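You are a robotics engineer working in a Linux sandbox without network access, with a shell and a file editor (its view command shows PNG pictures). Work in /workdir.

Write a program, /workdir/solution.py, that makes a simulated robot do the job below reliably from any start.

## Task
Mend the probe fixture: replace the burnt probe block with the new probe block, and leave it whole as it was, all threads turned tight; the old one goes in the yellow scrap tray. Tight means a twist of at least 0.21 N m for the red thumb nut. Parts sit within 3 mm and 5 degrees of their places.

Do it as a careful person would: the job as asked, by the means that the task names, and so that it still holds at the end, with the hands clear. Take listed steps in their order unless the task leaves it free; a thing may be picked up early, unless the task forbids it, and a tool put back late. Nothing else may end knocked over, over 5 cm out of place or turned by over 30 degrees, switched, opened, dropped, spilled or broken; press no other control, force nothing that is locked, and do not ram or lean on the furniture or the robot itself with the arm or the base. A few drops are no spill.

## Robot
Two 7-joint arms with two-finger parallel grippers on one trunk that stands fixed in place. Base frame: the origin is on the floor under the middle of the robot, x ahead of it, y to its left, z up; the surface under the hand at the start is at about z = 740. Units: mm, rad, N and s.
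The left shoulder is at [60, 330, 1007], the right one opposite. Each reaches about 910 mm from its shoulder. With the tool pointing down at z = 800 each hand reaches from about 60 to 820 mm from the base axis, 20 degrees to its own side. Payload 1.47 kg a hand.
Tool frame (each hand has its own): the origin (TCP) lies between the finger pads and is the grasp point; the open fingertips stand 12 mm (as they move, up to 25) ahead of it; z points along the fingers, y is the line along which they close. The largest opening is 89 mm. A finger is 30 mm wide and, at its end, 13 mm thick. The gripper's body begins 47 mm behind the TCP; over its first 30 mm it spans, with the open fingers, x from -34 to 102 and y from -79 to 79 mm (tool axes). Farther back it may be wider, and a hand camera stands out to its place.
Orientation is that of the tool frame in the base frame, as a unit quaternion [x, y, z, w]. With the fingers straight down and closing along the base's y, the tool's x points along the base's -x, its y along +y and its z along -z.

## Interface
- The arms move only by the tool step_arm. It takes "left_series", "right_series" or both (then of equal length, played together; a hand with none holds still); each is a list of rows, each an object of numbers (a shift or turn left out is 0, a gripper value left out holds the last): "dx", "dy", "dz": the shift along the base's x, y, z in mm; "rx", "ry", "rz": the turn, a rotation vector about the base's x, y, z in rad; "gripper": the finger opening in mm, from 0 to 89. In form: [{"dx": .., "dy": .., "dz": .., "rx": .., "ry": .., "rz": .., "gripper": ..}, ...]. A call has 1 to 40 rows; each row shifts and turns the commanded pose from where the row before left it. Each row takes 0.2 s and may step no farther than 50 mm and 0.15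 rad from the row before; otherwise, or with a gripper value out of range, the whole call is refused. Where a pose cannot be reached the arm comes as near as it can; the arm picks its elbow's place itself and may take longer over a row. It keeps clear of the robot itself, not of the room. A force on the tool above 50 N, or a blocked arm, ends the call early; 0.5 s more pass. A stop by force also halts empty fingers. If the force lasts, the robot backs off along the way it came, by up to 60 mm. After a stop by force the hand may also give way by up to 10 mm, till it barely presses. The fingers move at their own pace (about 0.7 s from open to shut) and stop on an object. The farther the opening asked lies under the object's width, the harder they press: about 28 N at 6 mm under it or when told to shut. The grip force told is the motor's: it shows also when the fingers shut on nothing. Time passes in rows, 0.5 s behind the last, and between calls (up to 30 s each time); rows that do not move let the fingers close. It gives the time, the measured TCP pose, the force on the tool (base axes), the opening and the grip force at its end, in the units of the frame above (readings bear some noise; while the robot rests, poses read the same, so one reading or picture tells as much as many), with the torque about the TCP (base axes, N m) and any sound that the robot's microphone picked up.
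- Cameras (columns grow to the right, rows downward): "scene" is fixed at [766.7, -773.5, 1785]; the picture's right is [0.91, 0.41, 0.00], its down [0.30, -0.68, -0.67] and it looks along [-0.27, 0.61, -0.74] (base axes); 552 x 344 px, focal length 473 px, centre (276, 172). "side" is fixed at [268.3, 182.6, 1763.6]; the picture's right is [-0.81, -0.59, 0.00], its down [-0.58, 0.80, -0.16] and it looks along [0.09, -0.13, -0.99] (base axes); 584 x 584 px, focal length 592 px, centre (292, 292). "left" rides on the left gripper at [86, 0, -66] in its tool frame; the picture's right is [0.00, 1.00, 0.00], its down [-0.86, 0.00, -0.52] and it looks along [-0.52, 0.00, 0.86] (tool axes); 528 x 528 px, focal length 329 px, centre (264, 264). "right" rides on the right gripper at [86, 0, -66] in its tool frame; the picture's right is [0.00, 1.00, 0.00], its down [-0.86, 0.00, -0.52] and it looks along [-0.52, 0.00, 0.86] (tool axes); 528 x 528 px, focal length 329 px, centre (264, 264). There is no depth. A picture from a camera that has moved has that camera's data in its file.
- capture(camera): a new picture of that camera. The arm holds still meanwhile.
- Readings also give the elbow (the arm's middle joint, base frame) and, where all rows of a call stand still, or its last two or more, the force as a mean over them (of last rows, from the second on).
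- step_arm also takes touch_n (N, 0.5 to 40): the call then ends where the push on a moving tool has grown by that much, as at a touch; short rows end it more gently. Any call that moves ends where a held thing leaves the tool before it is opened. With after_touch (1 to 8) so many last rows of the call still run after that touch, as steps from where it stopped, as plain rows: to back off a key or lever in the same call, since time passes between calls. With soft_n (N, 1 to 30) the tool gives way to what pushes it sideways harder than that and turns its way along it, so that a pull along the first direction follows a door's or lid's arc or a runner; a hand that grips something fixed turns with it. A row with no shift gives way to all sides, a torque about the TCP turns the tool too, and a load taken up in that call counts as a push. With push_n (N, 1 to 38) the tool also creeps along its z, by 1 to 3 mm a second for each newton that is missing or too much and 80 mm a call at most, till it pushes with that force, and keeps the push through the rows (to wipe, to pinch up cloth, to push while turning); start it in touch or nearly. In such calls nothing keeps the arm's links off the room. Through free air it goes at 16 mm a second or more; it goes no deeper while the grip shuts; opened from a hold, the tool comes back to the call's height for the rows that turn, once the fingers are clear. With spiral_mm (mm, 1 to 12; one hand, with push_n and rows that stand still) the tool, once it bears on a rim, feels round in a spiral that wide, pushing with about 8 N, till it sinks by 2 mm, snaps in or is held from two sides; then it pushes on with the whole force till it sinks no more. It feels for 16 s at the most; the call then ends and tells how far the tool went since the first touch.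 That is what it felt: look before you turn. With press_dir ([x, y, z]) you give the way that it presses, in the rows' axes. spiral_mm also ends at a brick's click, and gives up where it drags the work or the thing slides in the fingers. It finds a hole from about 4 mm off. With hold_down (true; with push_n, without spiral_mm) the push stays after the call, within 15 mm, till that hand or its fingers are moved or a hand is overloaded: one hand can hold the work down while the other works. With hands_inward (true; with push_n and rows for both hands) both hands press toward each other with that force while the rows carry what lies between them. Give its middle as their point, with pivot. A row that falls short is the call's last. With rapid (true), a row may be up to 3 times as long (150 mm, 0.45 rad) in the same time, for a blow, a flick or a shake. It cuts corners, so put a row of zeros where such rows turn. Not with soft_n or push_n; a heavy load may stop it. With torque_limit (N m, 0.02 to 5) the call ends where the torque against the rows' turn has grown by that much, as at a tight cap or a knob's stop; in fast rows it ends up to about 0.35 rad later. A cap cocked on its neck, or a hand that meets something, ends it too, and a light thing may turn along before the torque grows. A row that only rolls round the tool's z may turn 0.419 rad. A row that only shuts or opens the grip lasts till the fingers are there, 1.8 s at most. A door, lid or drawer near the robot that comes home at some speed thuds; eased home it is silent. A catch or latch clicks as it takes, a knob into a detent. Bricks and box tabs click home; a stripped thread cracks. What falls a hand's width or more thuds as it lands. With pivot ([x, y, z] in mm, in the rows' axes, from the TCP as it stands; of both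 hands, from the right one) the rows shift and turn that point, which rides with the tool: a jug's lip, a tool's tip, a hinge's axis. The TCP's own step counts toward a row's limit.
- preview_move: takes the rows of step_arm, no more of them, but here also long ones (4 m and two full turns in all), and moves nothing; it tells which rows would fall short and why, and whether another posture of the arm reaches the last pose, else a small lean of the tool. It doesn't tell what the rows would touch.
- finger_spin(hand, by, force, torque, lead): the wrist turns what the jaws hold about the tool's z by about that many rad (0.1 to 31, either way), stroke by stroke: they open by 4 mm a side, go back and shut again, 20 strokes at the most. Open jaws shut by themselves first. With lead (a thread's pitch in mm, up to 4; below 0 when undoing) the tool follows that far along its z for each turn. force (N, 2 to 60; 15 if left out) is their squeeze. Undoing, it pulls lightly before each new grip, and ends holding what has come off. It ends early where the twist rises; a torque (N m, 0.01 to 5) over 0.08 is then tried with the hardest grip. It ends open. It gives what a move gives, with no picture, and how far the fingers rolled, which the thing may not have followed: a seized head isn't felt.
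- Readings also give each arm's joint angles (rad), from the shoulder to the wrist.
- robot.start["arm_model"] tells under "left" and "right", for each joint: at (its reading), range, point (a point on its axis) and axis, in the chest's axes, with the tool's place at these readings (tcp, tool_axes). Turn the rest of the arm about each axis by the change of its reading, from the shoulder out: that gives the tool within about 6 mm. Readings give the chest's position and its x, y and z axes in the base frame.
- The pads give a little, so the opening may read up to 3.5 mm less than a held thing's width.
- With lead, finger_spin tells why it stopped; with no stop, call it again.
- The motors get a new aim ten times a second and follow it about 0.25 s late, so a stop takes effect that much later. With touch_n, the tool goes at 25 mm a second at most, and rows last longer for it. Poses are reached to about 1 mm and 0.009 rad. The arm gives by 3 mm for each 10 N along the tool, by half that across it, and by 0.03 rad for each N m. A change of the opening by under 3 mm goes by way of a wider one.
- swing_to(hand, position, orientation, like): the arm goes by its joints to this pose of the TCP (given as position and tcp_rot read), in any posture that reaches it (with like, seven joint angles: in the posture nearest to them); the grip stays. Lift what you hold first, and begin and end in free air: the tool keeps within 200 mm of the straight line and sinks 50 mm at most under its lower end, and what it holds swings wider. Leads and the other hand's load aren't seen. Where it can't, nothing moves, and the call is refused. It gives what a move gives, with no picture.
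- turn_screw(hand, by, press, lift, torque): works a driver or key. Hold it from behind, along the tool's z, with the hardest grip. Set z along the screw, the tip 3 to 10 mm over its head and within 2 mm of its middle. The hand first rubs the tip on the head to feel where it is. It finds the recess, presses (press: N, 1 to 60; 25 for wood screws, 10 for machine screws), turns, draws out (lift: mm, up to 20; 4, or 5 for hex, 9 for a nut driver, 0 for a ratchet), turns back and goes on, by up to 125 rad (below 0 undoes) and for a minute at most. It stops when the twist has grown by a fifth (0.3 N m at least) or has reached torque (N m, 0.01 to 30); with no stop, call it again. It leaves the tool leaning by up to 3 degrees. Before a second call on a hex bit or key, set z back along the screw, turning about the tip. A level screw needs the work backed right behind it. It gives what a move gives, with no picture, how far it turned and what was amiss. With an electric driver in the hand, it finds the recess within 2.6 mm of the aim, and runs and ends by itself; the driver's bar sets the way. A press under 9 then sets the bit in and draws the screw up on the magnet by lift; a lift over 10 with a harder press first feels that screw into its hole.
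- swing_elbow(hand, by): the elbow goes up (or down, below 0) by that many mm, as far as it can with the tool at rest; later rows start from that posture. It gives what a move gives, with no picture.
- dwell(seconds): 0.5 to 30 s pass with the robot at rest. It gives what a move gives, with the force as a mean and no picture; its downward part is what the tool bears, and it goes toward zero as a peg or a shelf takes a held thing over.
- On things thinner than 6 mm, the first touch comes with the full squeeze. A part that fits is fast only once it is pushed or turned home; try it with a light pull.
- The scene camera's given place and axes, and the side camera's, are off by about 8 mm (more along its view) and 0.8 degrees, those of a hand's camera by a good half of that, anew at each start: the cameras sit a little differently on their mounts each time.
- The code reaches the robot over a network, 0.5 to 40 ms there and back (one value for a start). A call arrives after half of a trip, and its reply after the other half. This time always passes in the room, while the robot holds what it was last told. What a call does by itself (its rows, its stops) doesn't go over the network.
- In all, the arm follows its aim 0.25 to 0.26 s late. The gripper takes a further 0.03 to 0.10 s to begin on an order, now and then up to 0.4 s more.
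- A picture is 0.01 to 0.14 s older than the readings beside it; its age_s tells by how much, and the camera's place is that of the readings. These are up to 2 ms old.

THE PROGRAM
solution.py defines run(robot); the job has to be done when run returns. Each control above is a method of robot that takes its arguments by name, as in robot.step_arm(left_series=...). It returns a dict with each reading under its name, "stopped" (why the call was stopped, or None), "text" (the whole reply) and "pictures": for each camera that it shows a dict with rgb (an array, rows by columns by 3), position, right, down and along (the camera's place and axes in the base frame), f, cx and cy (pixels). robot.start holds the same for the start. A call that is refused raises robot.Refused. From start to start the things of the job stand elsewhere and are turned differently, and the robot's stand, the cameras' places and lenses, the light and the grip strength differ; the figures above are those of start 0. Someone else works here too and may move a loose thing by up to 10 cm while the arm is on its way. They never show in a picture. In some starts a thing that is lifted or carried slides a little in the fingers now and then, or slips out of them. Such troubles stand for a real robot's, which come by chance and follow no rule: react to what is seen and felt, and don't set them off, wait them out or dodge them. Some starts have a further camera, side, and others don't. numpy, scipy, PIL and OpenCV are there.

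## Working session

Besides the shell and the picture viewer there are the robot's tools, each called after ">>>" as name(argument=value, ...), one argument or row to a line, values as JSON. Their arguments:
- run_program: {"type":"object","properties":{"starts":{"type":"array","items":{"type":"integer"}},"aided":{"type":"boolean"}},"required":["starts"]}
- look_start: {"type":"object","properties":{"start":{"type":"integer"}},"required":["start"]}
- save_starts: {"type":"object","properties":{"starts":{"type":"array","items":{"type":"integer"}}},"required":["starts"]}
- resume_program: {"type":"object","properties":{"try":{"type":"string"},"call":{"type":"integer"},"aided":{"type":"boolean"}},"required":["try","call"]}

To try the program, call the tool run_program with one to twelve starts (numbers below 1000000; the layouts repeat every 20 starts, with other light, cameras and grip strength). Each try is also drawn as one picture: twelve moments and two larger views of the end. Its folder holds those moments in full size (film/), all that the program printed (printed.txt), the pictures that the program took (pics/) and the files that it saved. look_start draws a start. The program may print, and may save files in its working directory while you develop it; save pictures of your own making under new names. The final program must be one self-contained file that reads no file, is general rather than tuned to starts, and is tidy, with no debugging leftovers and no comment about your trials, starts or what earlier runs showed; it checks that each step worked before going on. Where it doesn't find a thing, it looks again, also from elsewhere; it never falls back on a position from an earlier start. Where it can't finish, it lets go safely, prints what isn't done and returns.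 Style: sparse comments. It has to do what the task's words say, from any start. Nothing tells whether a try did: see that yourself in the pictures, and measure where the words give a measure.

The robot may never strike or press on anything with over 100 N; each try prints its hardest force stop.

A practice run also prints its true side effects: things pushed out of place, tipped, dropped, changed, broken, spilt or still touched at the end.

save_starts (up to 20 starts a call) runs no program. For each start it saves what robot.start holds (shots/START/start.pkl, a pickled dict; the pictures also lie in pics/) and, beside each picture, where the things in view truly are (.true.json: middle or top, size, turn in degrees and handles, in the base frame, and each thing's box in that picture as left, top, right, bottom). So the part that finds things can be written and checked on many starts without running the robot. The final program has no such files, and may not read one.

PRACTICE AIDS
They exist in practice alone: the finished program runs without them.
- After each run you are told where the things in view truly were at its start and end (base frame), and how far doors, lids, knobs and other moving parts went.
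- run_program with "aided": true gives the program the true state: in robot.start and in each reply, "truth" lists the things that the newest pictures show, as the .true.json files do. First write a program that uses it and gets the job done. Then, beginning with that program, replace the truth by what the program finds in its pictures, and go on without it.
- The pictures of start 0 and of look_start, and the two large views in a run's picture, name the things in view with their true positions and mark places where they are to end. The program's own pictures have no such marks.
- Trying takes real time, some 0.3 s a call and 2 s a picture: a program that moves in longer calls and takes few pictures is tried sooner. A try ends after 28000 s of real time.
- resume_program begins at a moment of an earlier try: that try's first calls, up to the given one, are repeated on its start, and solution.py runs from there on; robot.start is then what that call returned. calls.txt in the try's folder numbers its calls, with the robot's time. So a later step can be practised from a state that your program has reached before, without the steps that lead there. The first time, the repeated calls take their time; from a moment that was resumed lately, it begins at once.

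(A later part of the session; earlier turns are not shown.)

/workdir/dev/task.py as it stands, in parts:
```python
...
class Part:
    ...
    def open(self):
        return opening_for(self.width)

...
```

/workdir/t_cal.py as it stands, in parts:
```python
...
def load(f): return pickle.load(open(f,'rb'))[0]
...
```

>>> run_program(
  starts=[120,121,122,123,124,125,126,127,132,135,137,139],
)

```text
start 120: the program ran to its end; ended at 743 s after 408 calls; force stops 0; side effects: none; picture: runs/029_start120/film.png
truly, at the start (base frame, mm): new probe block middle [496.0, 316.0, 758.0], turned 66.0 degrees; guard plate middle [447.0, 20.0, 817.0], turned -90.0 degrees; red thumb nut middle [447.0, 92.0, 832.0], turned -90.0 degrees; red thumb nut middle [447.0, -52.0, 832.0], turned -90.0 degrees; burnt probe block middle [447.0, 20.0, 808.0], turned -90.0 degrees; scrap tray top [447.0, -260.0, 744.0], turned -90.0 degrees; yellow scrap tray middle [447.0, -260.0, 754.0], turned -90.0 degrees; leaflet middle [733.0, 12.0, 873.0], turned -106.0 degrees
truly, at the end (base frame, mm): new probe block middle [447.0, 20.0, 808.0], turned -90.0 degrees; guard plate middle [447.0, 20.0, 817.0], turned -90.0 degrees; red thumb nut middle [447.0, 92.0, 832.0], turned -109.0 degrees; red thumb nut middle [447.0, -52.0, 832.0], turned -123.0 degrees; burnt probe block middle [445.0, -261.0, 762.0], turned -90.0 degrees; scrap tray top [447.0, -260.0, 744.0], turned -90.0 degrees; blue power relay middle [497.0, -460.0, 755.0], turned -78.0 degrees; yellow scrap tray middle [447.0, -260.0, 754.0], turned -90.0 degrees
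The new block is fitted, both nuts are tight and the burnt block is in the scrap tray.

start 121: the program ran to its end; ended at 722 s after 403 calls; force stops 0; side effects: none; picture: runs/029_start121/film.png
truly, at the start (base frame, mm): new probe block middle [644.0, 246.0, 758.0], turned -133.0 degrees; guard plate middle [547.0, 20.0, 817.0], turned -90.0 degrees; red thumb nut middle [547.0, 92.0, 832.0], turned -90.0 degrees; red thumb nut middle [547.0, -52.0, 832.0], turned -90.0 degrees; burnt probe block middle [547.0, 20.0, 808.0], turned -90.0 degrees; scrap tray top [547.0, -260.0, 744.0], turned -90.0 degrees; yellow scrap tray middle [547.0, -260.0, 754.0], turned -90.0 degrees
truly, at the end (base frame, mm): new probe block middle [547.0, 20.0, 808.0], turned -90.0 degrees; guard plate middle [546.0, 20.0, 817.0], turned -90.0 degrees; red thumb nut middle [547.0, 92.0, 832.0], turned -108.0 degrees; red thumb nut middle [547.0, -52.0, 832.0], turned -129.0 degrees; burnt probe block middle [546.0, -259.0, 762.0], turned -90.0 degrees; scrap tray top [547.0, -260.0, 744.0], turned -90.0 degrees; blue power relay middle [597.0, -460.0, 755.0], turned -78.0 degrees; yellow scrap tray middle [547.0, -260.0, 754.0], turned -90.0 degrees
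The new block is fitted, both nuts are tight and the burnt block is in the scrap tray.

start 122: the program ran to its end; ended at 704 s after 398 calls; force stops 0; side effects: none; picture: runs/029_start122/film.png
truly, at the start (base frame, mm): new probe block middle [475.0, 231.0, 758.0], turned 127.0 degrees; guard plate middle [547.0, 20.0, 817.0], turned -90.0 degrees; red thumb nut middle [547.0, 92.0, 832.0], turned -90.0 degrees; red thumb nut middle [547.0, -52.0, 832.0], turned -90.0 degrees; burnt probe block middle [547.0, 20.0, 808.0], turned -90.0 degrees; scrap tray top [547.0, -260.0, 744.0], turned -90.0 degrees; yellow scrap tray middle [547.0, -260.0, 754.0], turned -90.0 degrees
truly, at the end (base frame, mm): new probe block middle [547.0, 20.0, 808.0], turned -91.0 degrees; guard plate middle [546.0, 19.0, 817.0], turned -90.0 degrees; red thumb nut middle [547.0, 92.0, 832.0], turned -107.0 degrees; red thumb nut middle [547.0, -52.0, 832.0], turned -136.0 degrees; burnt probe block middle [547.0, -261.0, 762.0], turned -90.0 degrees; scrap tray top [547.0, -260.0, 744.0], turned -90.0 degrees; blue power relay middle [597.0, -460.0, 755.0], turned -78.0 degrees; yellow scrap tray middle [547.0, -260.0, 754.0], turned -90.0 degrees
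The new block is fitted, both nuts are tight and the burnt block is in the scrap tray.

start 123: the program ran to its end; ended at 707 s after 422 calls; force stops 0; side effects: none; picture: runs/029_start123/film.png
truly, at the start (base frame, mm): new probe block middle [517.0, 221.0, 758.0], turned 176.0 degrees; guard plate middle [397.0, 20.0, 817.0], turned -90.0 degrees; red thumb nut middle [397.0, 92.0, 832.0], turned -90.0 degrees; red thumb nut middle [397.0, -52.0, 832.0], turned -90.0 degrees; burnt probe block middle [397.0, 20.0, 808.0], turned -90.0 degrees; scrap tray top [397.0, -260.0, 744.0], turned -90.0 degrees; yellow scrap tray middle [397.0, -260.0, 754.0], turned -90.0 degrees
truly, at the end (base frame, mm): new probe block middle [397.0, 20.0, 808.0], turned -90.0 degrees; guard plate middle [397.0, 21.0, 817.0], turned -90.0 degrees; red thumb nut middle [397.0, 92.0, 832.0], turned -104.0 degrees; red thumb nut middle [397.0, -52.0, 832.0], turned -122.0 degrees; burnt probe block middle [397.0, -260.0, 762.0], turned -90.0 degrees; scrap tray top [397.0, -260.0, 744.0], turned -90.0 degrees; blue power relay middle [447.0, -460.0, 755.0], turned -78.0 degrees; yellow scrap tray middle [397.0, -260.0, 754.0], turned -90.0 degrees
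313 stopped in row 12 (right hand): the held thing left the tool; the comm
The new block is fitted, both nuts are tight and the burnt block is in the scrap tray.

start 124: the program ran to its end; ended at 675 s after 398 calls; force stops 0; side effects: none; picture: runs/029_start124/film.png
truly, at the start (base frame, mm): new probe block middle [686.0, 257.0, 758.0], turned -89.0 degrees; guard plate middle [547.0, 20.0, 817.0], turned -90.0 degrees; red thumb nut middle [547.0, 92.0, 832.0], turned -90.0 degrees; red thumb nut middle [547.0, -52.0, 832.0], turned -90.0 degrees; burnt probe block middle [547.0, 20.0, 808.0], turned -90.0 degrees; scrap tray top [547.0, -260.0, 744.0], turned -90.0 degrees; yellow scrap tray middle [547.0, -260.0, 754.0], turned -90.0 degrees
truly, at the end (base frame, mm): new probe block middle [547.0, 20.0, 808.0], turned -90.0 degrees; guard plate middle [548.0, 20.0, 817.0], turned -90.0 degrees; red thumb nut middle [547.0, 92.0, 832.0], turned -114.0 degrees; red thumb nut middle [547.0, -52.0, 832.0], turned -102.0 degrees; burnt probe block middle [547.0, -258.0, 762.0], turned -90.0 degrees; scrap tray top [547.0, -260.0, 744.0], turned -90.0 degrees; blue power relay middle [597.0, -460.0, 755.0], turned -78.0 degrees; yellow scrap tray middle [547.0, -260.0, 754.0], turned -90.0 degrees
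The new block is fitted, both nuts are tight and the burnt block is in the scrap tray.

start 125: the program ran to its end; ended at 786 s after 516 calls; force stops 0; side effects: none; picture: runs/029_start125/film.png
truly, at the start (base frame, mm): new probe block middle [491.0, 237.0, 758.0], turned -159.0 degrees; guard plate middle [397.0, -80.0, 817.0], turned -90.0 degrees; red thumb nut middle [397.0, -8.0, 832.0], turned -90.0 degrees; red thumb nut middle [397.0, -152.0, 832.0], turned -90.0 degrees; burnt probe block middle [397.0, -80.0, 808.0], turned -90.0 degrees; scrap tray top [397.0, -360.0, 744.0], turned -90.0 degrees; yellow scrap tray middle [397.0, -360.0, 754.0], turned -90.0 degrees; leaflet middle [697.0, -20.0, 873.0], turned -99.0 degrees
truly, at the end (base frame, mm): new probe block middle [491.0, 237.0, 758.0], turned -159.0 degrees; guard plate middle [361.0, -30.0, 818.0], turned -87.0 degrees; red thumb nut middle [449.0, -8.0, 799.0], turned -64.0 degrees; red thumb nut middle [449.0, -151.0, 799.0], turned -49.0 degrees; burnt probe block middle [397.0, -80.0, 808.0], turned -90.0 degrees; scrap tray top [397.0, -360.0, 744.0], turned -90.0 degrees; blue power relay middle [447.0, -560.0, 755.0], turned -78.0 degrees; yellow scrap tray middle [397.0, -360.0, 754.0], turned -90.0 degrees; leaflet middle [697.0, -20.0, 873.0], turned -99.0 degrees
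261 stopped in row 7 (left hand): the held thing left the tool; the comman
262 the guard plate slipped
347 the guard plate was not found
430 the guard plate was not found
518 the guard plate was not found
608 the guard plate was not found
695 the guard plate was not found
782 the guard plate was not found
Could not take off the guard plate: the guard plate was not found.
Not done: take off the guard plate; put the burnt block in the scrap tray; fit the new block; refit the guard plate; screw the first nut tight; screw the second nut tight.

start 126: the program ran to its end; ended at 441 s after 274 calls; force stops 0; side effects: none; picture: runs/029_start126/film.png
truly, at the start (base frame, mm): new probe block middle [596.0, -6.0, 758.0], turned 141.0 degrees; guard plate middle [447.0, 20.0, 817.0], turned -90.0 degrees; red thumb nut middle [447.0, 92.0, 832.0], turned -90.0 degrees; red thumb nut middle [447.0, -52.0, 832.0], turned -90.0 degrees; burnt probe block middle [447.0, 20.0, 808.0], turned -90.0 degrees; scrap tray top [447.0, -260.0, 744.0], turned -90.0 degrees; yellow scrap tray middle [447.0, -260.0, 754.0], turned -90.0 degrees; blue power relay middle [497.0, -460.0, 755.0], turned -78.0 degrees
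truly, at the end (base frame, mm): new probe block middle [603.0, -147.0, 758.0], turned -93.0 degrees; guard plate middle [467.0, 279.0, 745.0], turned 0.0 degrees; red thumb nut middle [500.0, 92.0, 799.0], turned -75.0 degrees; red thumb nut middle [500.0, -53.0, 799.0], turned -65.0 degrees; burnt probe block middle [448.0, -261.0, 762.0], turned -90.0 degrees; scrap tray top [447.0, -260.0, 744.0], turned -90.0 degrees; leaflet middle [769.0, -27.0, 873.0], turned -92.0 degrees; yellow scrap tray middle [447.0, -260.0, 754.0], turned -90.0 degrees; blue power relay middle [497.0, -460.0, 755.0], turned -78.0 degrees
264 the guard plate slipped
376 the new block was not where it had been
418 the left hand fell short of its place
419 the left hand fell short of its place
421 the left hand fell short of its place
423 the left hand fell short of its place
425 the left hand fell short of its place
427 the left hand fell short of its place
429 the left hand fell short of its place
Could not fit the new block: the left hand fell short of its place.
Not done: fit the new block; refit the guard plate; screw the first nut tight; screw the second nut tight.
The left hand could not withdraw: the left hand fell short of its place.

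start 127: the program ran to its end; ended at 754 s after 452 calls; force stops 0; side effects: none; picture: runs/029_start127/film.png
truly, at the start (base frame, mm): new probe block middle [522.0, 127.0, 758.0], turned 121.0 degrees; guard plate middle [397.0, -80.0, 817.0], turned -90.0 degrees; red thumb nut middle [397.0, -8.0, 832.0], turned -90.0 degrees; red thumb nut middle [397.0, -152.0, 832.0], turned -90.0 degrees; burnt probe block middle [397.0, -80.0, 808.0], turned -90.0 degrees; scrap tray top [397.0, -360.0, 744.0], turned -90.0 degrees; yellow scrap tray middle [397.0, -360.0, 754.0], turned -90.0 degrees; leaflet middle [727.0, -105.0, 873.0], turned -93.0 degrees
truly, at the end (base frame, mm): new probe block middle [397.0, -80.0, 808.0], turned -90.0 degrees; guard plate middle [396.0, -79.0, 817.0], turned -90.0 degrees; red thumb nut middle [397.0, -8.0, 832.0], turned -96.0 degrees; red thumb nut middle [397.0, -152.0, 832.0], turned -84.0 degrees; burnt probe block middle [397.0, -361.0, 762.0], turned -90.0 degrees; scrap tray top [397.0, -360.0, 744.0], turned -90.0 degrees; blue power relay middle [447.0, -560.0, 755.0], turned -78.0 degrees; yellow scrap tray middle [397.0, -360.0, 754.0], turned -90.0 degrees
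312 the burnt block slipped
382 stopped in row 8 (left hand): the held thing left the tool; the comman
The new block is fitted, both nuts are tight and the burnt block is in the scrap tray.

start 132: the program ran to its end; ended at 788 s after 441 calls; force stops 0; side effects: none; picture: runs/029_start132/film.png
truly, at the start (base frame, mm): new probe block middle [535.0, 210.0, 758.0], turned 136.0 degrees; guard plate middle [497.0, 20.0, 817.0], turned -90.0 degrees; red thumb nut middle [497.0, 92.0, 832.0], turned -90.0 degrees; red thumb nut middle [497.0, -52.0, 832.0], turned -90.0 degrees; burnt probe block middle [497.0, 20.0, 808.0], turned -90.0 degrees; scrap tray top [497.0, -260.0, 744.0], turned -90.0 degrees; yellow scrap tray middle [497.0, -260.0, 754.0], turned -90.0 degrees; leaflet middle [736.0, 129.0, 873.0], turned -93.0 degrees; blue power relay middle [547.0, -460.0, 755.0], turned -78.0 degrees
truly, at the end (base frame, mm): new probe block middle [497.0, 20.0, 808.0], turned -90.0 degrees; guard plate middle [497.0, 20.0, 817.0], turned -90.0 degrees; red thumb nut middle [497.0, 92.0, 832.0], turned -142.0 degrees; red thumb nut middle [497.0, -52.0, 832.0], turned -136.0 degrees; burnt probe block middle [497.0, -261.0, 762.0], turned -90.0 degrees; scrap tray top [497.0, -260.0, 744.0], turned -90.0 degrees; blue power relay middle [547.0, -460.0, 755.0], turned -78.0 degrees; yellow scrap tray middle [497.0, -260.0, 754.0], turned -90.0 degrees; leaflet middle [736.0, 129.0, 873.0], turned -93.0 degrees
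269 stopped in row 7 (left hand): the held thing left the tool; the comman
491 the left hand fell short of its place
The new block is fitted, both nuts are tight and the burnt block is in the scrap tray.

start 135: the program ran to its end; ended at 763 s after 410 calls; force stops 0; side effects: none; picture: runs/029_start135/film.png
truly, at the start (base frame, mm): new probe block middle [470.0, 127.0, 758.0], turned 16.0 degrees; guard plate middle [397.0, -130.0, 817.0], turned -90.0 degrees; red thumb nut middle [397.0, -58.0, 832.0], turned -90.0 degrees; red thumb nut middle [397.0, -202.0, 832.0], turned -90.0 degrees; burnt probe block middle [397.0, -130.0, 808.0], turned -90.0 degrees; scrap tray top [397.0, -410.0, 744.0], turned -90.0 degrees; leaflet middle [645.0, -267.0, 873.0], turned -93.0 degrees; yellow scrap tray middle [397.0, -410.0, 754.0], turned -90.0 degrees; blue power relay middle [447.0, -610.0, 755.0], turned -78.0 degrees
truly, at the end (base frame, mm): new probe block middle [397.0, -129.0, 808.0], turned -90.0 degrees; guard plate middle [397.0, -129.0, 817.0], turned -90.0 degrees; red thumb nut middle [397.0, -58.0, 832.0], turned -93.0 degrees; red thumb nut middle [397.0, -202.0, 832.0], turned -83.0 degrees; burnt probe block middle [397.0, -410.0, 762.0], turned -90.0 degrees; scrap tray top [397.0, -410.0, 744.0], turned -90.0 degrees; blue power relay middle [447.0, -610.0, 755.0], turned -78.0 degrees; yellow scrap tray middle [397.0, -410.0, 754.0], turned -90.0 degrees
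340 the new block was not where it had been
The new block is fitted, both nuts are tight and the burnt block is in the scrap tray.

start 137: the program ran to its end; ended at 788 s after 471 calls; force stops 0; side effects: none; picture: runs/029_start137/film.png
truly, at the start (base frame, mm): new probe block middle [298.0, 199.0, 758.0], turned 148.0 degrees; guard plate middle [397.0, -30.0, 817.0], turned -90.0 degrees; red thumb nut middle [397.0, 42.0, 832.0], turned -90.0 degrees; red thumb nut middle [397.0, -102.0, 832.0], turned -90.0 degrees; burnt probe block middle [397.0, -30.0, 808.0], turned -90.0 degrees; scrap tray top [397.0, -310.0, 744.0], turned -90.0 degrees; yellow scrap tray middle [397.0, -310.0, 754.0], turned -90.0 degrees; leaflet middle [648.0, -142.0, 873.0], turned -72.0 degrees; blue power relay middle [447.0, -510.0, 755.0], turned -78.0 degrees
truly, at the end (base frame, mm): new probe block middle [397.0, -29.0, 808.0], turned -90.0 degrees; guard plate middle [397.0, -31.0, 817.0], turned -90.0 degrees; red thumb nut middle [397.0, 42.0, 832.0], turned -141.0 degrees; red thumb nut middle [397.0, -102.0, 832.0], turned -88.0 degrees; burnt probe block middle [396.0, -310.0, 762.0], turned -90.0 degrees; scrap tray top [397.0, -310.0, 744.0], turned -90.0 degrees; blue power relay middle [447.0, -510.0, 755.0], turned -78.0 degrees; yellow scrap tray middle [397.0, -310.0, 754.0], turned -90.0 degrees
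314 stopped in row 12 (right hand): the held thing left the tool; the comm
423 stopped in row 8 (left hand): the held thing left the tool; the comman
459 the guard plate slipped
The new block is fitted, both nuts are tight and the burnt block is in the scrap tray.

start 139: the program ran to its end; ended at 668 s after 398 calls; force stops 0; side effects: none; picture: runs/029_start139/film.png
truly, at the start (base frame, mm): new probe block middle [461.0, 370.0, 758.0], turned -93.0 degrees; guard plate middle [397.0, 20.0, 817.0], turned -90.0 degrees; red thumb nut middle [397.0, 92.0, 832.0], turned -90.0 degrees; red thumb nut middle [397.0, -52.0, 832.0], turned -90.0 degrees; burnt probe block middle [397.0, 20.0, 808.0], turned -90.0 degrees; scrap tray top [397.0, -260.0, 744.0], turned -90.0 degrees; yellow scrap tray middle [397.0, -260.0, 754.0], turned -90.0 degrees; leaflet middle [663.0, -113.0, 873.0], turned -93.0 degrees
truly, at the end (base frame, mm): new probe block middle [397.0, 20.0, 808.0], turned -90.0 degrees; guard plate middle [398.0, 20.0, 817.0], turned -90.0 degrees; red thumb nut middle [397.0, 92.0, 832.0], turned -102.0 degrees; red thumb nut middle [397.0, -52.0, 832.0], turned -123.0 degrees; burnt probe block middle [397.0, -260.0, 762.0], turned -90.0 degrees; scrap tray top [397.0, -260.0, 744.0], turned -90.0 degrees; blue power relay middle [447.0, -460.0, 755.0], turned -78.0 degrees; yellow scrap tray middle [397.0, -260.0, 754.0], turned -90.0 degrees
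The new block is fitted, both nuts are tight and the burnt block is in the scrap tray.
```

```bash
cd /workdir && grep -B5 -A14 -m1 TROUBLE runs/029_start125/log.txt | cut -c1-170; echo; grep -A40 "== fit" runs/029_start126/log.txt | grep -v candid | cut -c1-150 | head -24; echo; grep -B7 -A3 "fell short" runs/029_start132/log.txt | cut -c1-150; python3 - <<'E'
import pickle
for s,t0,t1 in ((125,256,264),(126,400,421),(132,484,493)):
  c=pickle.load(open('/workdir/runs/029_start%d/calls.pkl'%s,'rb'))
  for x in c:
    r=x[3]
    if t0<r.get('time_s',0)<t1 and x[1] in('step_arm','swing_to'): print(s,x[1],{k:v for k,v in x[2].items() if k in('left_series','touch_n','push_n')},r['left_position'],r['left_joint angles'],r['left_opening'],r['left_ft_force'],r['time_s'],repr(x[4][-90:]))
E
```

```text
243 spot [417.1 140.6 740.3 y-179.9 t0.0] 575.68
243   grasp guard plate [0.0 0.0 24.0 y0.0 t0.0] 0.24 -0.69
249   track guard plate [397.2 -79.2 812.3 y90.0 t0.1] 0.99
255   track guard plate [397.4 -79.3 812.6 y90.0 t0.1] 0.97
257   holds guard plate [0.3 0.0 -24.2 y0.0 t0.1] 55.90 27.80
261 TROUBLE stopped in row 7 (left hand): the held thing left the tool; the commanded pose is now the measured one
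262 spot [417.1 140.6 740.3 y-179.9 t0.0] 580.56
262 TROUBLE the guard plate slipped
277   candidate guard plate [358.2 -31.9 790.3 y100.0 t0.0] [356.1 -32.8 799.2 y93.3 t57.2] 0.44 True [-8, 22, 0]
277   candidate guard plate [337.2 -10.9 790.3 y100.0 t0.0] [354.8 -10.5 798.3 y93.4 t56.5] 0.41 True [-10, 20, -6]
277   candidate guard plate [372.2 -10.9 790.3 y90.0 t0.0] [371.9 -14.2 813.2 y93.0 t37.9] 0.26 True [-10, -10, -10]
277   candidate guard plate [351.2 -59.9 790.3 y90.0 t0.0] [356.7 -45.7 798.4 y93.0 t56.7] 0.41 True [-10, 10, 2]
277   candidate guard plate [337.2 17.1 790.3 y90.0 t0.0] [343.3 24.7 808.5 y93.2 t26.4] 0.20 True [-12, -10, -12]
291   candidate guard plate [338.2 -26.9 790.3 y90.0 t0.0] [336.7 -28.6 797.0 y91.1 t0.0] 0.25 False [-10, -4, -10]
291   candidate guard plate [373.2 -19.9 790.3 y90.0 t0.0] [363.2 -27.0 798.9 y93.0 t61.0] 0.45 True [-4, -8, 24]
291   candidate guard plate [366.2 -47.9 790.3 y100.0 t0.0] [363.7 -36.9 799.0 y93.1 t61.0] 0.44 True [-6, -8, 24]
291   candidate guard plate [338.2 22.1 790.3 y110.0 t0.0] [355.8 27.8 802.1 y93.5 t63.3] 0.28 True [-10, 6, -10]
291   candidate guard plate [373.2 8.1 790.3 y80.0 t0.0] [360.8 16.9 798.7 y92.7 t61.1] 0.32 True [-11, -12, 8]
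305   candidate guard plate [336.2 -26.9 790.3 y90.0 t0.0] [334.8 -30.7 779.0 y87.6 t15.9] 0.44 True [0, 20, -3]
305   candidate guard plate [308.2 -33.9 740.3 y100.0 t0.0] [325.7 -31.4 765.3 y93.1 t10.0] 0.44 True [0, 20, -6]

370 == fit the new block elbows 1304.70 1275.30
370   grasp new block [0.0 0.0 35.5 y180.0 t0.0] 1.81 -0.12
376   track new block [589.4 -4.2 738.8 y-39.9 t0.1] 0.25
376 TROUBLE the new block was not where it had been
392 found new block [610.2 20.7 739.7 y-38.9 t0.0]
392   grasp new block [0.0 0.0 35.5 y180.0 t0.0] 1.52 -0.17
402   track new block [610.2 20.5 740.3 y-39.1 t0.4] 1.00
409   track new block [610.3 20.3 740.3 y-39.1 t0.7] 0.95
410   holds new block [-0.1 -0.0 -35.3 y-180.0 t0.0] 44.00 22.60
418 TROUBLE the left hand fell short of its place
419 TROUBLE the left hand fell short of its place
421 TROUBLE the left hand fell short of its place
423 TROUBLE the left hand fell short of its place
425 TROUBLE the left hand fell short of its place
427 TROUBLE the left hand fell short of its place
429 TROUBLE the left hand fell short of its place

457   track thumb nut [548.3 91.5 790.3 y92.8 t0.0] 0.96
459   holds thumb nut [1.3 -0.0 -30.5 y0.0 t0.0] 27.10 27.60
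464   in hand [1.1 0.6 -31.0 y-0.0 t0.1] 0.93 27.10 27.30
468   gap 4.48 [ 0.5 -0.6] [0.0, 0.6, -0.2]
470   gap 3.58 [ 0.2 -0.2] [-0.5, 0.6, 1.3]
487   spiral ['chest axes: [[1.0, 0.0, 0.0003], [0.0, 1.0, 0.0002], [-0.0003, -0.0002, 1.0]]']
487   gap -1.13 [-0.7  0.8] [-4.3, -9.0, 9.5]
491 TROUBLE the left hand fell short of its place
506   candidate thumb nut [496.4 91.7 834.1 y0.0 t0.0] [496.4 91.3 829.0 y-10.2 t0.0] 1.00 True [24, 24, 24]
506   candidate thumb nut [546.4 -48.3 809.2 y0.0 t0.0] [549.5 -53.0 791.1 y5.5 t0.0] 0.88 True [24, 15, 24]
506   candidate thumb nut [456.4 61.7 790.1 y0.0 t0.0] [451.0 68.8 781.6 y-24.0 t46.5] 0.35 True [10, -8, -2]
125 step_arm {'left_series': 2} [397.7, -79.7, 836.7] [0.597, 0.379, 0.307, 1.963, -0.154, 0.822, -0.574] 55.9 [-0.7, 0.6, 0.2] 257.0 'ition: [-0.2, 0.2, 1007.0]\nchest axes: [[1.0, 0.0, 0.0], [0.0, 1.0, 0.0], [0.0, 0.0, 1.0]]'
125 step_arm {'left_series': 7, 'touch_n': 15} [396.6, -79.2, 867.9] [0.586, 0.325, 0.321, 1.941, -0.131, 0.897, -0.588] 55.9 [-0.3, -0.7, -1.0] 259.0 'ition: [-0.2, 0.2, 1007.0]\nchest axes: [[1.0, 0.0, 0.0], [0.0, 1.0, 0.0], [0.0, 0.0, 1.0]]'
125 step_arm {'left_series': 12} [392.4, -4.0, 869.1] [0.515, 0.14, 0.276, 2.178, -0.04, 0.833, -0.398] 50.8 [1.4, 0.5, -1.1] 260.9 'ow 7 (left hand): the held thing left the tool; the commanded pose is now the measured one'
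125 step_arm {'left_series': 2} [392.5, -5.0, 873.1] [0.515, 0.133, 0.278, 2.175, -0.037, 0.84, -0.403] 48.3 [1.1, -0.1, -0.3] 261.8 'ition: [-0.2, 0.2, 1007.0]\nchest axes: [[1.0, 0.0, 0.0], [0.0, 1.0, 0.0], [0.0, 0.0, 1.0]]'
125 step_arm {'left_series': 1} [392.5, -5.1, 873.2] [0.515, 0.133, 0.278, 2.175, -0.037, 0.841, -0.401] 72.5 [-0.3, -0.6, 0.1] 263.2 'ition: [-0.2, 0.2, 1007.0]\nchest axes: [[1.0, 0.0, 0.0], [0.0, 1.0, 0.0], [0.0, 0.0, 1.0]]'
126 step_arm {'left_series': 2} [610.4, 21.8, 831.4] [0.489, 0.682, 0.03, 1.468, -0.026, 0.988, -0.159] 59.6 [0.8, 0.7, 0.3] 400.9 'ition: [0.1, -0.0, 1007.1]\nchest axes: [[1.0, 0.0, 0.0], [0.0, 1.0, 0.0], [0.0, 0.0, 1.0]]'
126 step_arm {'left_series': 1} [609.9, 21.8, 806.4] [0.487, 0.721, 0.031, 1.48, -0.026, 0.946, -0.159] 59.6 [0.0, 0.3, -0.1] 403.2 'ition: [0.1, -0.0, 1007.1]\nchest axes: [[1.0, 0.0, 0.0], [0.0, 1.0, 0.0], [0.0, 0.0, 1.0]]'
126 step_arm {'left_series': 1} [610.8, 19.9, 806.9] [0.49, 0.726, 0.031, 1.47, -0.028, 0.949, -0.157] 59.6 [0.3, 0.5, 0.2] 403.9 'ition: [0.1, -0.0, 1007.1]\nchest axes: [[1.0, 0.0, 0.0], [0.0, 1.0, 0.0], [0.0, 0.0, 1.0]]'
126 step_arm {'left_series': 1} [610.9, 19.9, 806.8] [0.49, 0.726, 0.031, 1.47, -0.028, 0.949, -0.157] 59.6 [-0.4, -0.1, 0.4] 404.7 'ition: [0.1, -0.0, 1007.1]\nchest axes: [[1.0, 0.0, 0.0], [0.0, 1.0, 0.0], [0.0, 0.0, 1.0]]'
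126 step_arm {'left_series': 1} [610.7, 20.1, 806.0] [0.489, 0.733, 0.031, 1.456, -0.026, 0.963, -0.157] 59.6 [-0.1, -1.0, -0.7] 405.4 'ition: [0.1, -0.0, 1007.1]\nchest axes: [[1.0, 0.0, 0.0], [0.0, 1.0, 0.0], [0.0, 0.0, 1.0]]'
126 step_arm {'left_series': 8, 'touch_n': 6} [610.4, 19.5, 775.7] [0.49, 0.782, 0.031, 1.468, -0.03, 0.904, -0.154] 59.6 [-1.0, 0.4, -0.7] 407.7 'ition: [0.1, -0.0, 1007.1]\nchest axes: [[1.0, 0.0, 0.0], [0.0, 1.0, 0.0], [0.0, 0.0, 1.0]]'
126 step_arm {'left_series': 2} [610.2, 19.6, 775.6] [0.49, 0.782, 0.031, 1.468, -0.03, 0.906, -0.155] 44.0 [0.5, -0.2, -0.1] 410.5 'ition: [0.1, -0.0, 1007.1]\nchest axes: [[1.0, 0.0, 0.0], [0.0, 1.0, 0.0], [0.0, 0.0, 1.0]]'
126 step_arm {'left_series': 8, 'touch_n': 15} [610.3, 20.1, 815.2] [0.487, 0.719, 0.035, 1.454, -0.03, 0.981, -0.155] 44.0 [0.9, 0.3, -1.4] 412.8 'ition: [0.1, -0.0, 1007.1]\nchest axes: [[1.0, 0.0, 0.0], [0.0, 1.0, 0.0], [0.0, 0.0, 1.0]]'
126 step_arm {'left_series': 12} [610.6, -90.8, 815.0] [0.752, 0.995, -0.194, 0.984, 0.18, 1.185, 1.314] 44.0 [-0.3, -0.4, -0.8] 415.8 '[0.1, -0.0, 1007.1]\nchest axes: [[1.0, 0.0, 0.0], [0.0, 1.0, -0.0001], [0.0, 0.0001, 1.0]]'
126 step_arm {'left_series': 12} [608.9, -140.0, 814.8] [0.757, 1.318, -0.262, 0.396, 0.257, 1.44, 2.051] 44.0 [-0.2, 0.0, -1.9] 417.6 'ition: [0.1, -0.0, 1007.1]\nchest axes: [[1.0, 0.0, 0.0], [0.0, 1.0, 0.0], [0.0, 0.0, 1.0]]'
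126 step_arm {'left_series': 2} [609.0, -139.9, 818.6] [0.757, 1.311, -0.258, 0.398, 0.255, 1.443, 2.049] 44.0 [0.5, -0.1, -1.0] 418.5 'ition: [0.1, -0.0, 1007.1]\nchest axes: [[1.0, 0.0, 0.0], [0.0, 1.0, 0.0], [0.0, 0.0, 1.0]]'
126 step_arm {'left_series': 12} [608.3, -140.8, 817.6] [0.759, 1.311, -0.26, 0.4, 0.255, 1.442, 2.068] 44.0 [-0.9, 0.0, -1.3] 419.4 'ition: [0.1, -0.0, 1007.1]\nchest axes: [[1.0, 0.0, 0.0], [0.0, 1.0, 0.0], [0.0, 0.0, 1.0]]'
126 step_arm {'left_series': 2} [607.6, -140.1, 821.5] [0.756, 1.319, -0.258, 0.37, 0.255, 1.464, 2.072] 44.0 [-0.5, -0.2, -1.8] 420.4 'ition: [0.1, -0.0, 1007.1]\nchest axes: [[1.0, 0.0, 0.0], [0.0, 1.0, 0.0], [0.0, 0.0, 1.0]]'
132 step_arm {'left_series': 2, 'push_n': 8} [497.0, 92.1, 858.4] [0.148, 0.227, 0.361, 2.115, -0.108, 0.789, 0.019] 27.1 [-4.3, -9.0, 9.5] 487.4 '0.3, 1007.0]\nchest axes: [[1.0, 0.0, 0.0003], [0.0, 1.0, 0.0002], [-0.0003, -0.0002, 1.0]]'
132 step_arm {'left_series': 1} [496.9, 92.1, 858.3] [0.15, 0.227, 0.36, 2.115, -0.108, 0.789, 0.019] 38.5 [0.1, -0.2, -0.3] 488.8 'tion: [-0.1, -0.1, 1007.0]\nchest axes: [[1.0, 0.0, 0.0], [0.0, 1.0, 0.0], [0.0, 0.0, 1.0]]'
132 step_arm {'left_series': 3} [499.4, 100.0, 875.0] [0.141, 0.197, 0.356, 2.096, -0.098, 0.846, 0.014] 38.5 [1.1, 0.3, 0.6] 489.9 '-0.2, -0.1, 1007.0]\nchest axes: [[1.0, 0.0, 0.0001], [0.0, 1.0, 0.0], [-0.0001, 0.0, 1.0]]'
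132 step_arm {'left_series': 1} [497.8, 100.7, 904.3] [0.136, 0.147, 0.361, 2.066, -0.072, 0.923, -0.005] 38.5 [0.1, -0.2, -0.4] 490.6 '-0.0, -0.1, 1007.0]\nchest axes: [[1.0, 0.0, -0.0001], [0.0, 1.0, 0.0], [0.0001, 0.0, 1.0]]'
132 step_arm {'left_series': 1} [498.1, 100.4, 904.6] [0.136, 0.148, 0.361, 2.063, -0.072, 0.925, -0.005] 38.5 [0.3, -0.5, 0.0] 491.3 'tion: [-0.1, -0.1, 1007.0]\nchest axes: [[1.0, 0.0, 0.0], [0.0, 1.0, 0.0], [0.0, 0.0, 1.0]]'
132 step_arm {'left_series': 3} [498.5, 100.8, 933.7] [0.134, 0.11, 0.363, 2.021, -0.052, 1.002, -0.019] 38.5 [0.7, -0.8, 0.1] 492.5 'tion: [-0.1, -0.1, 1007.0]\nchest axes: [[1.0, 0.0, 0.0], [0.0, 1.0, 0.0], [0.0, 0.0, 1.0]]'
```

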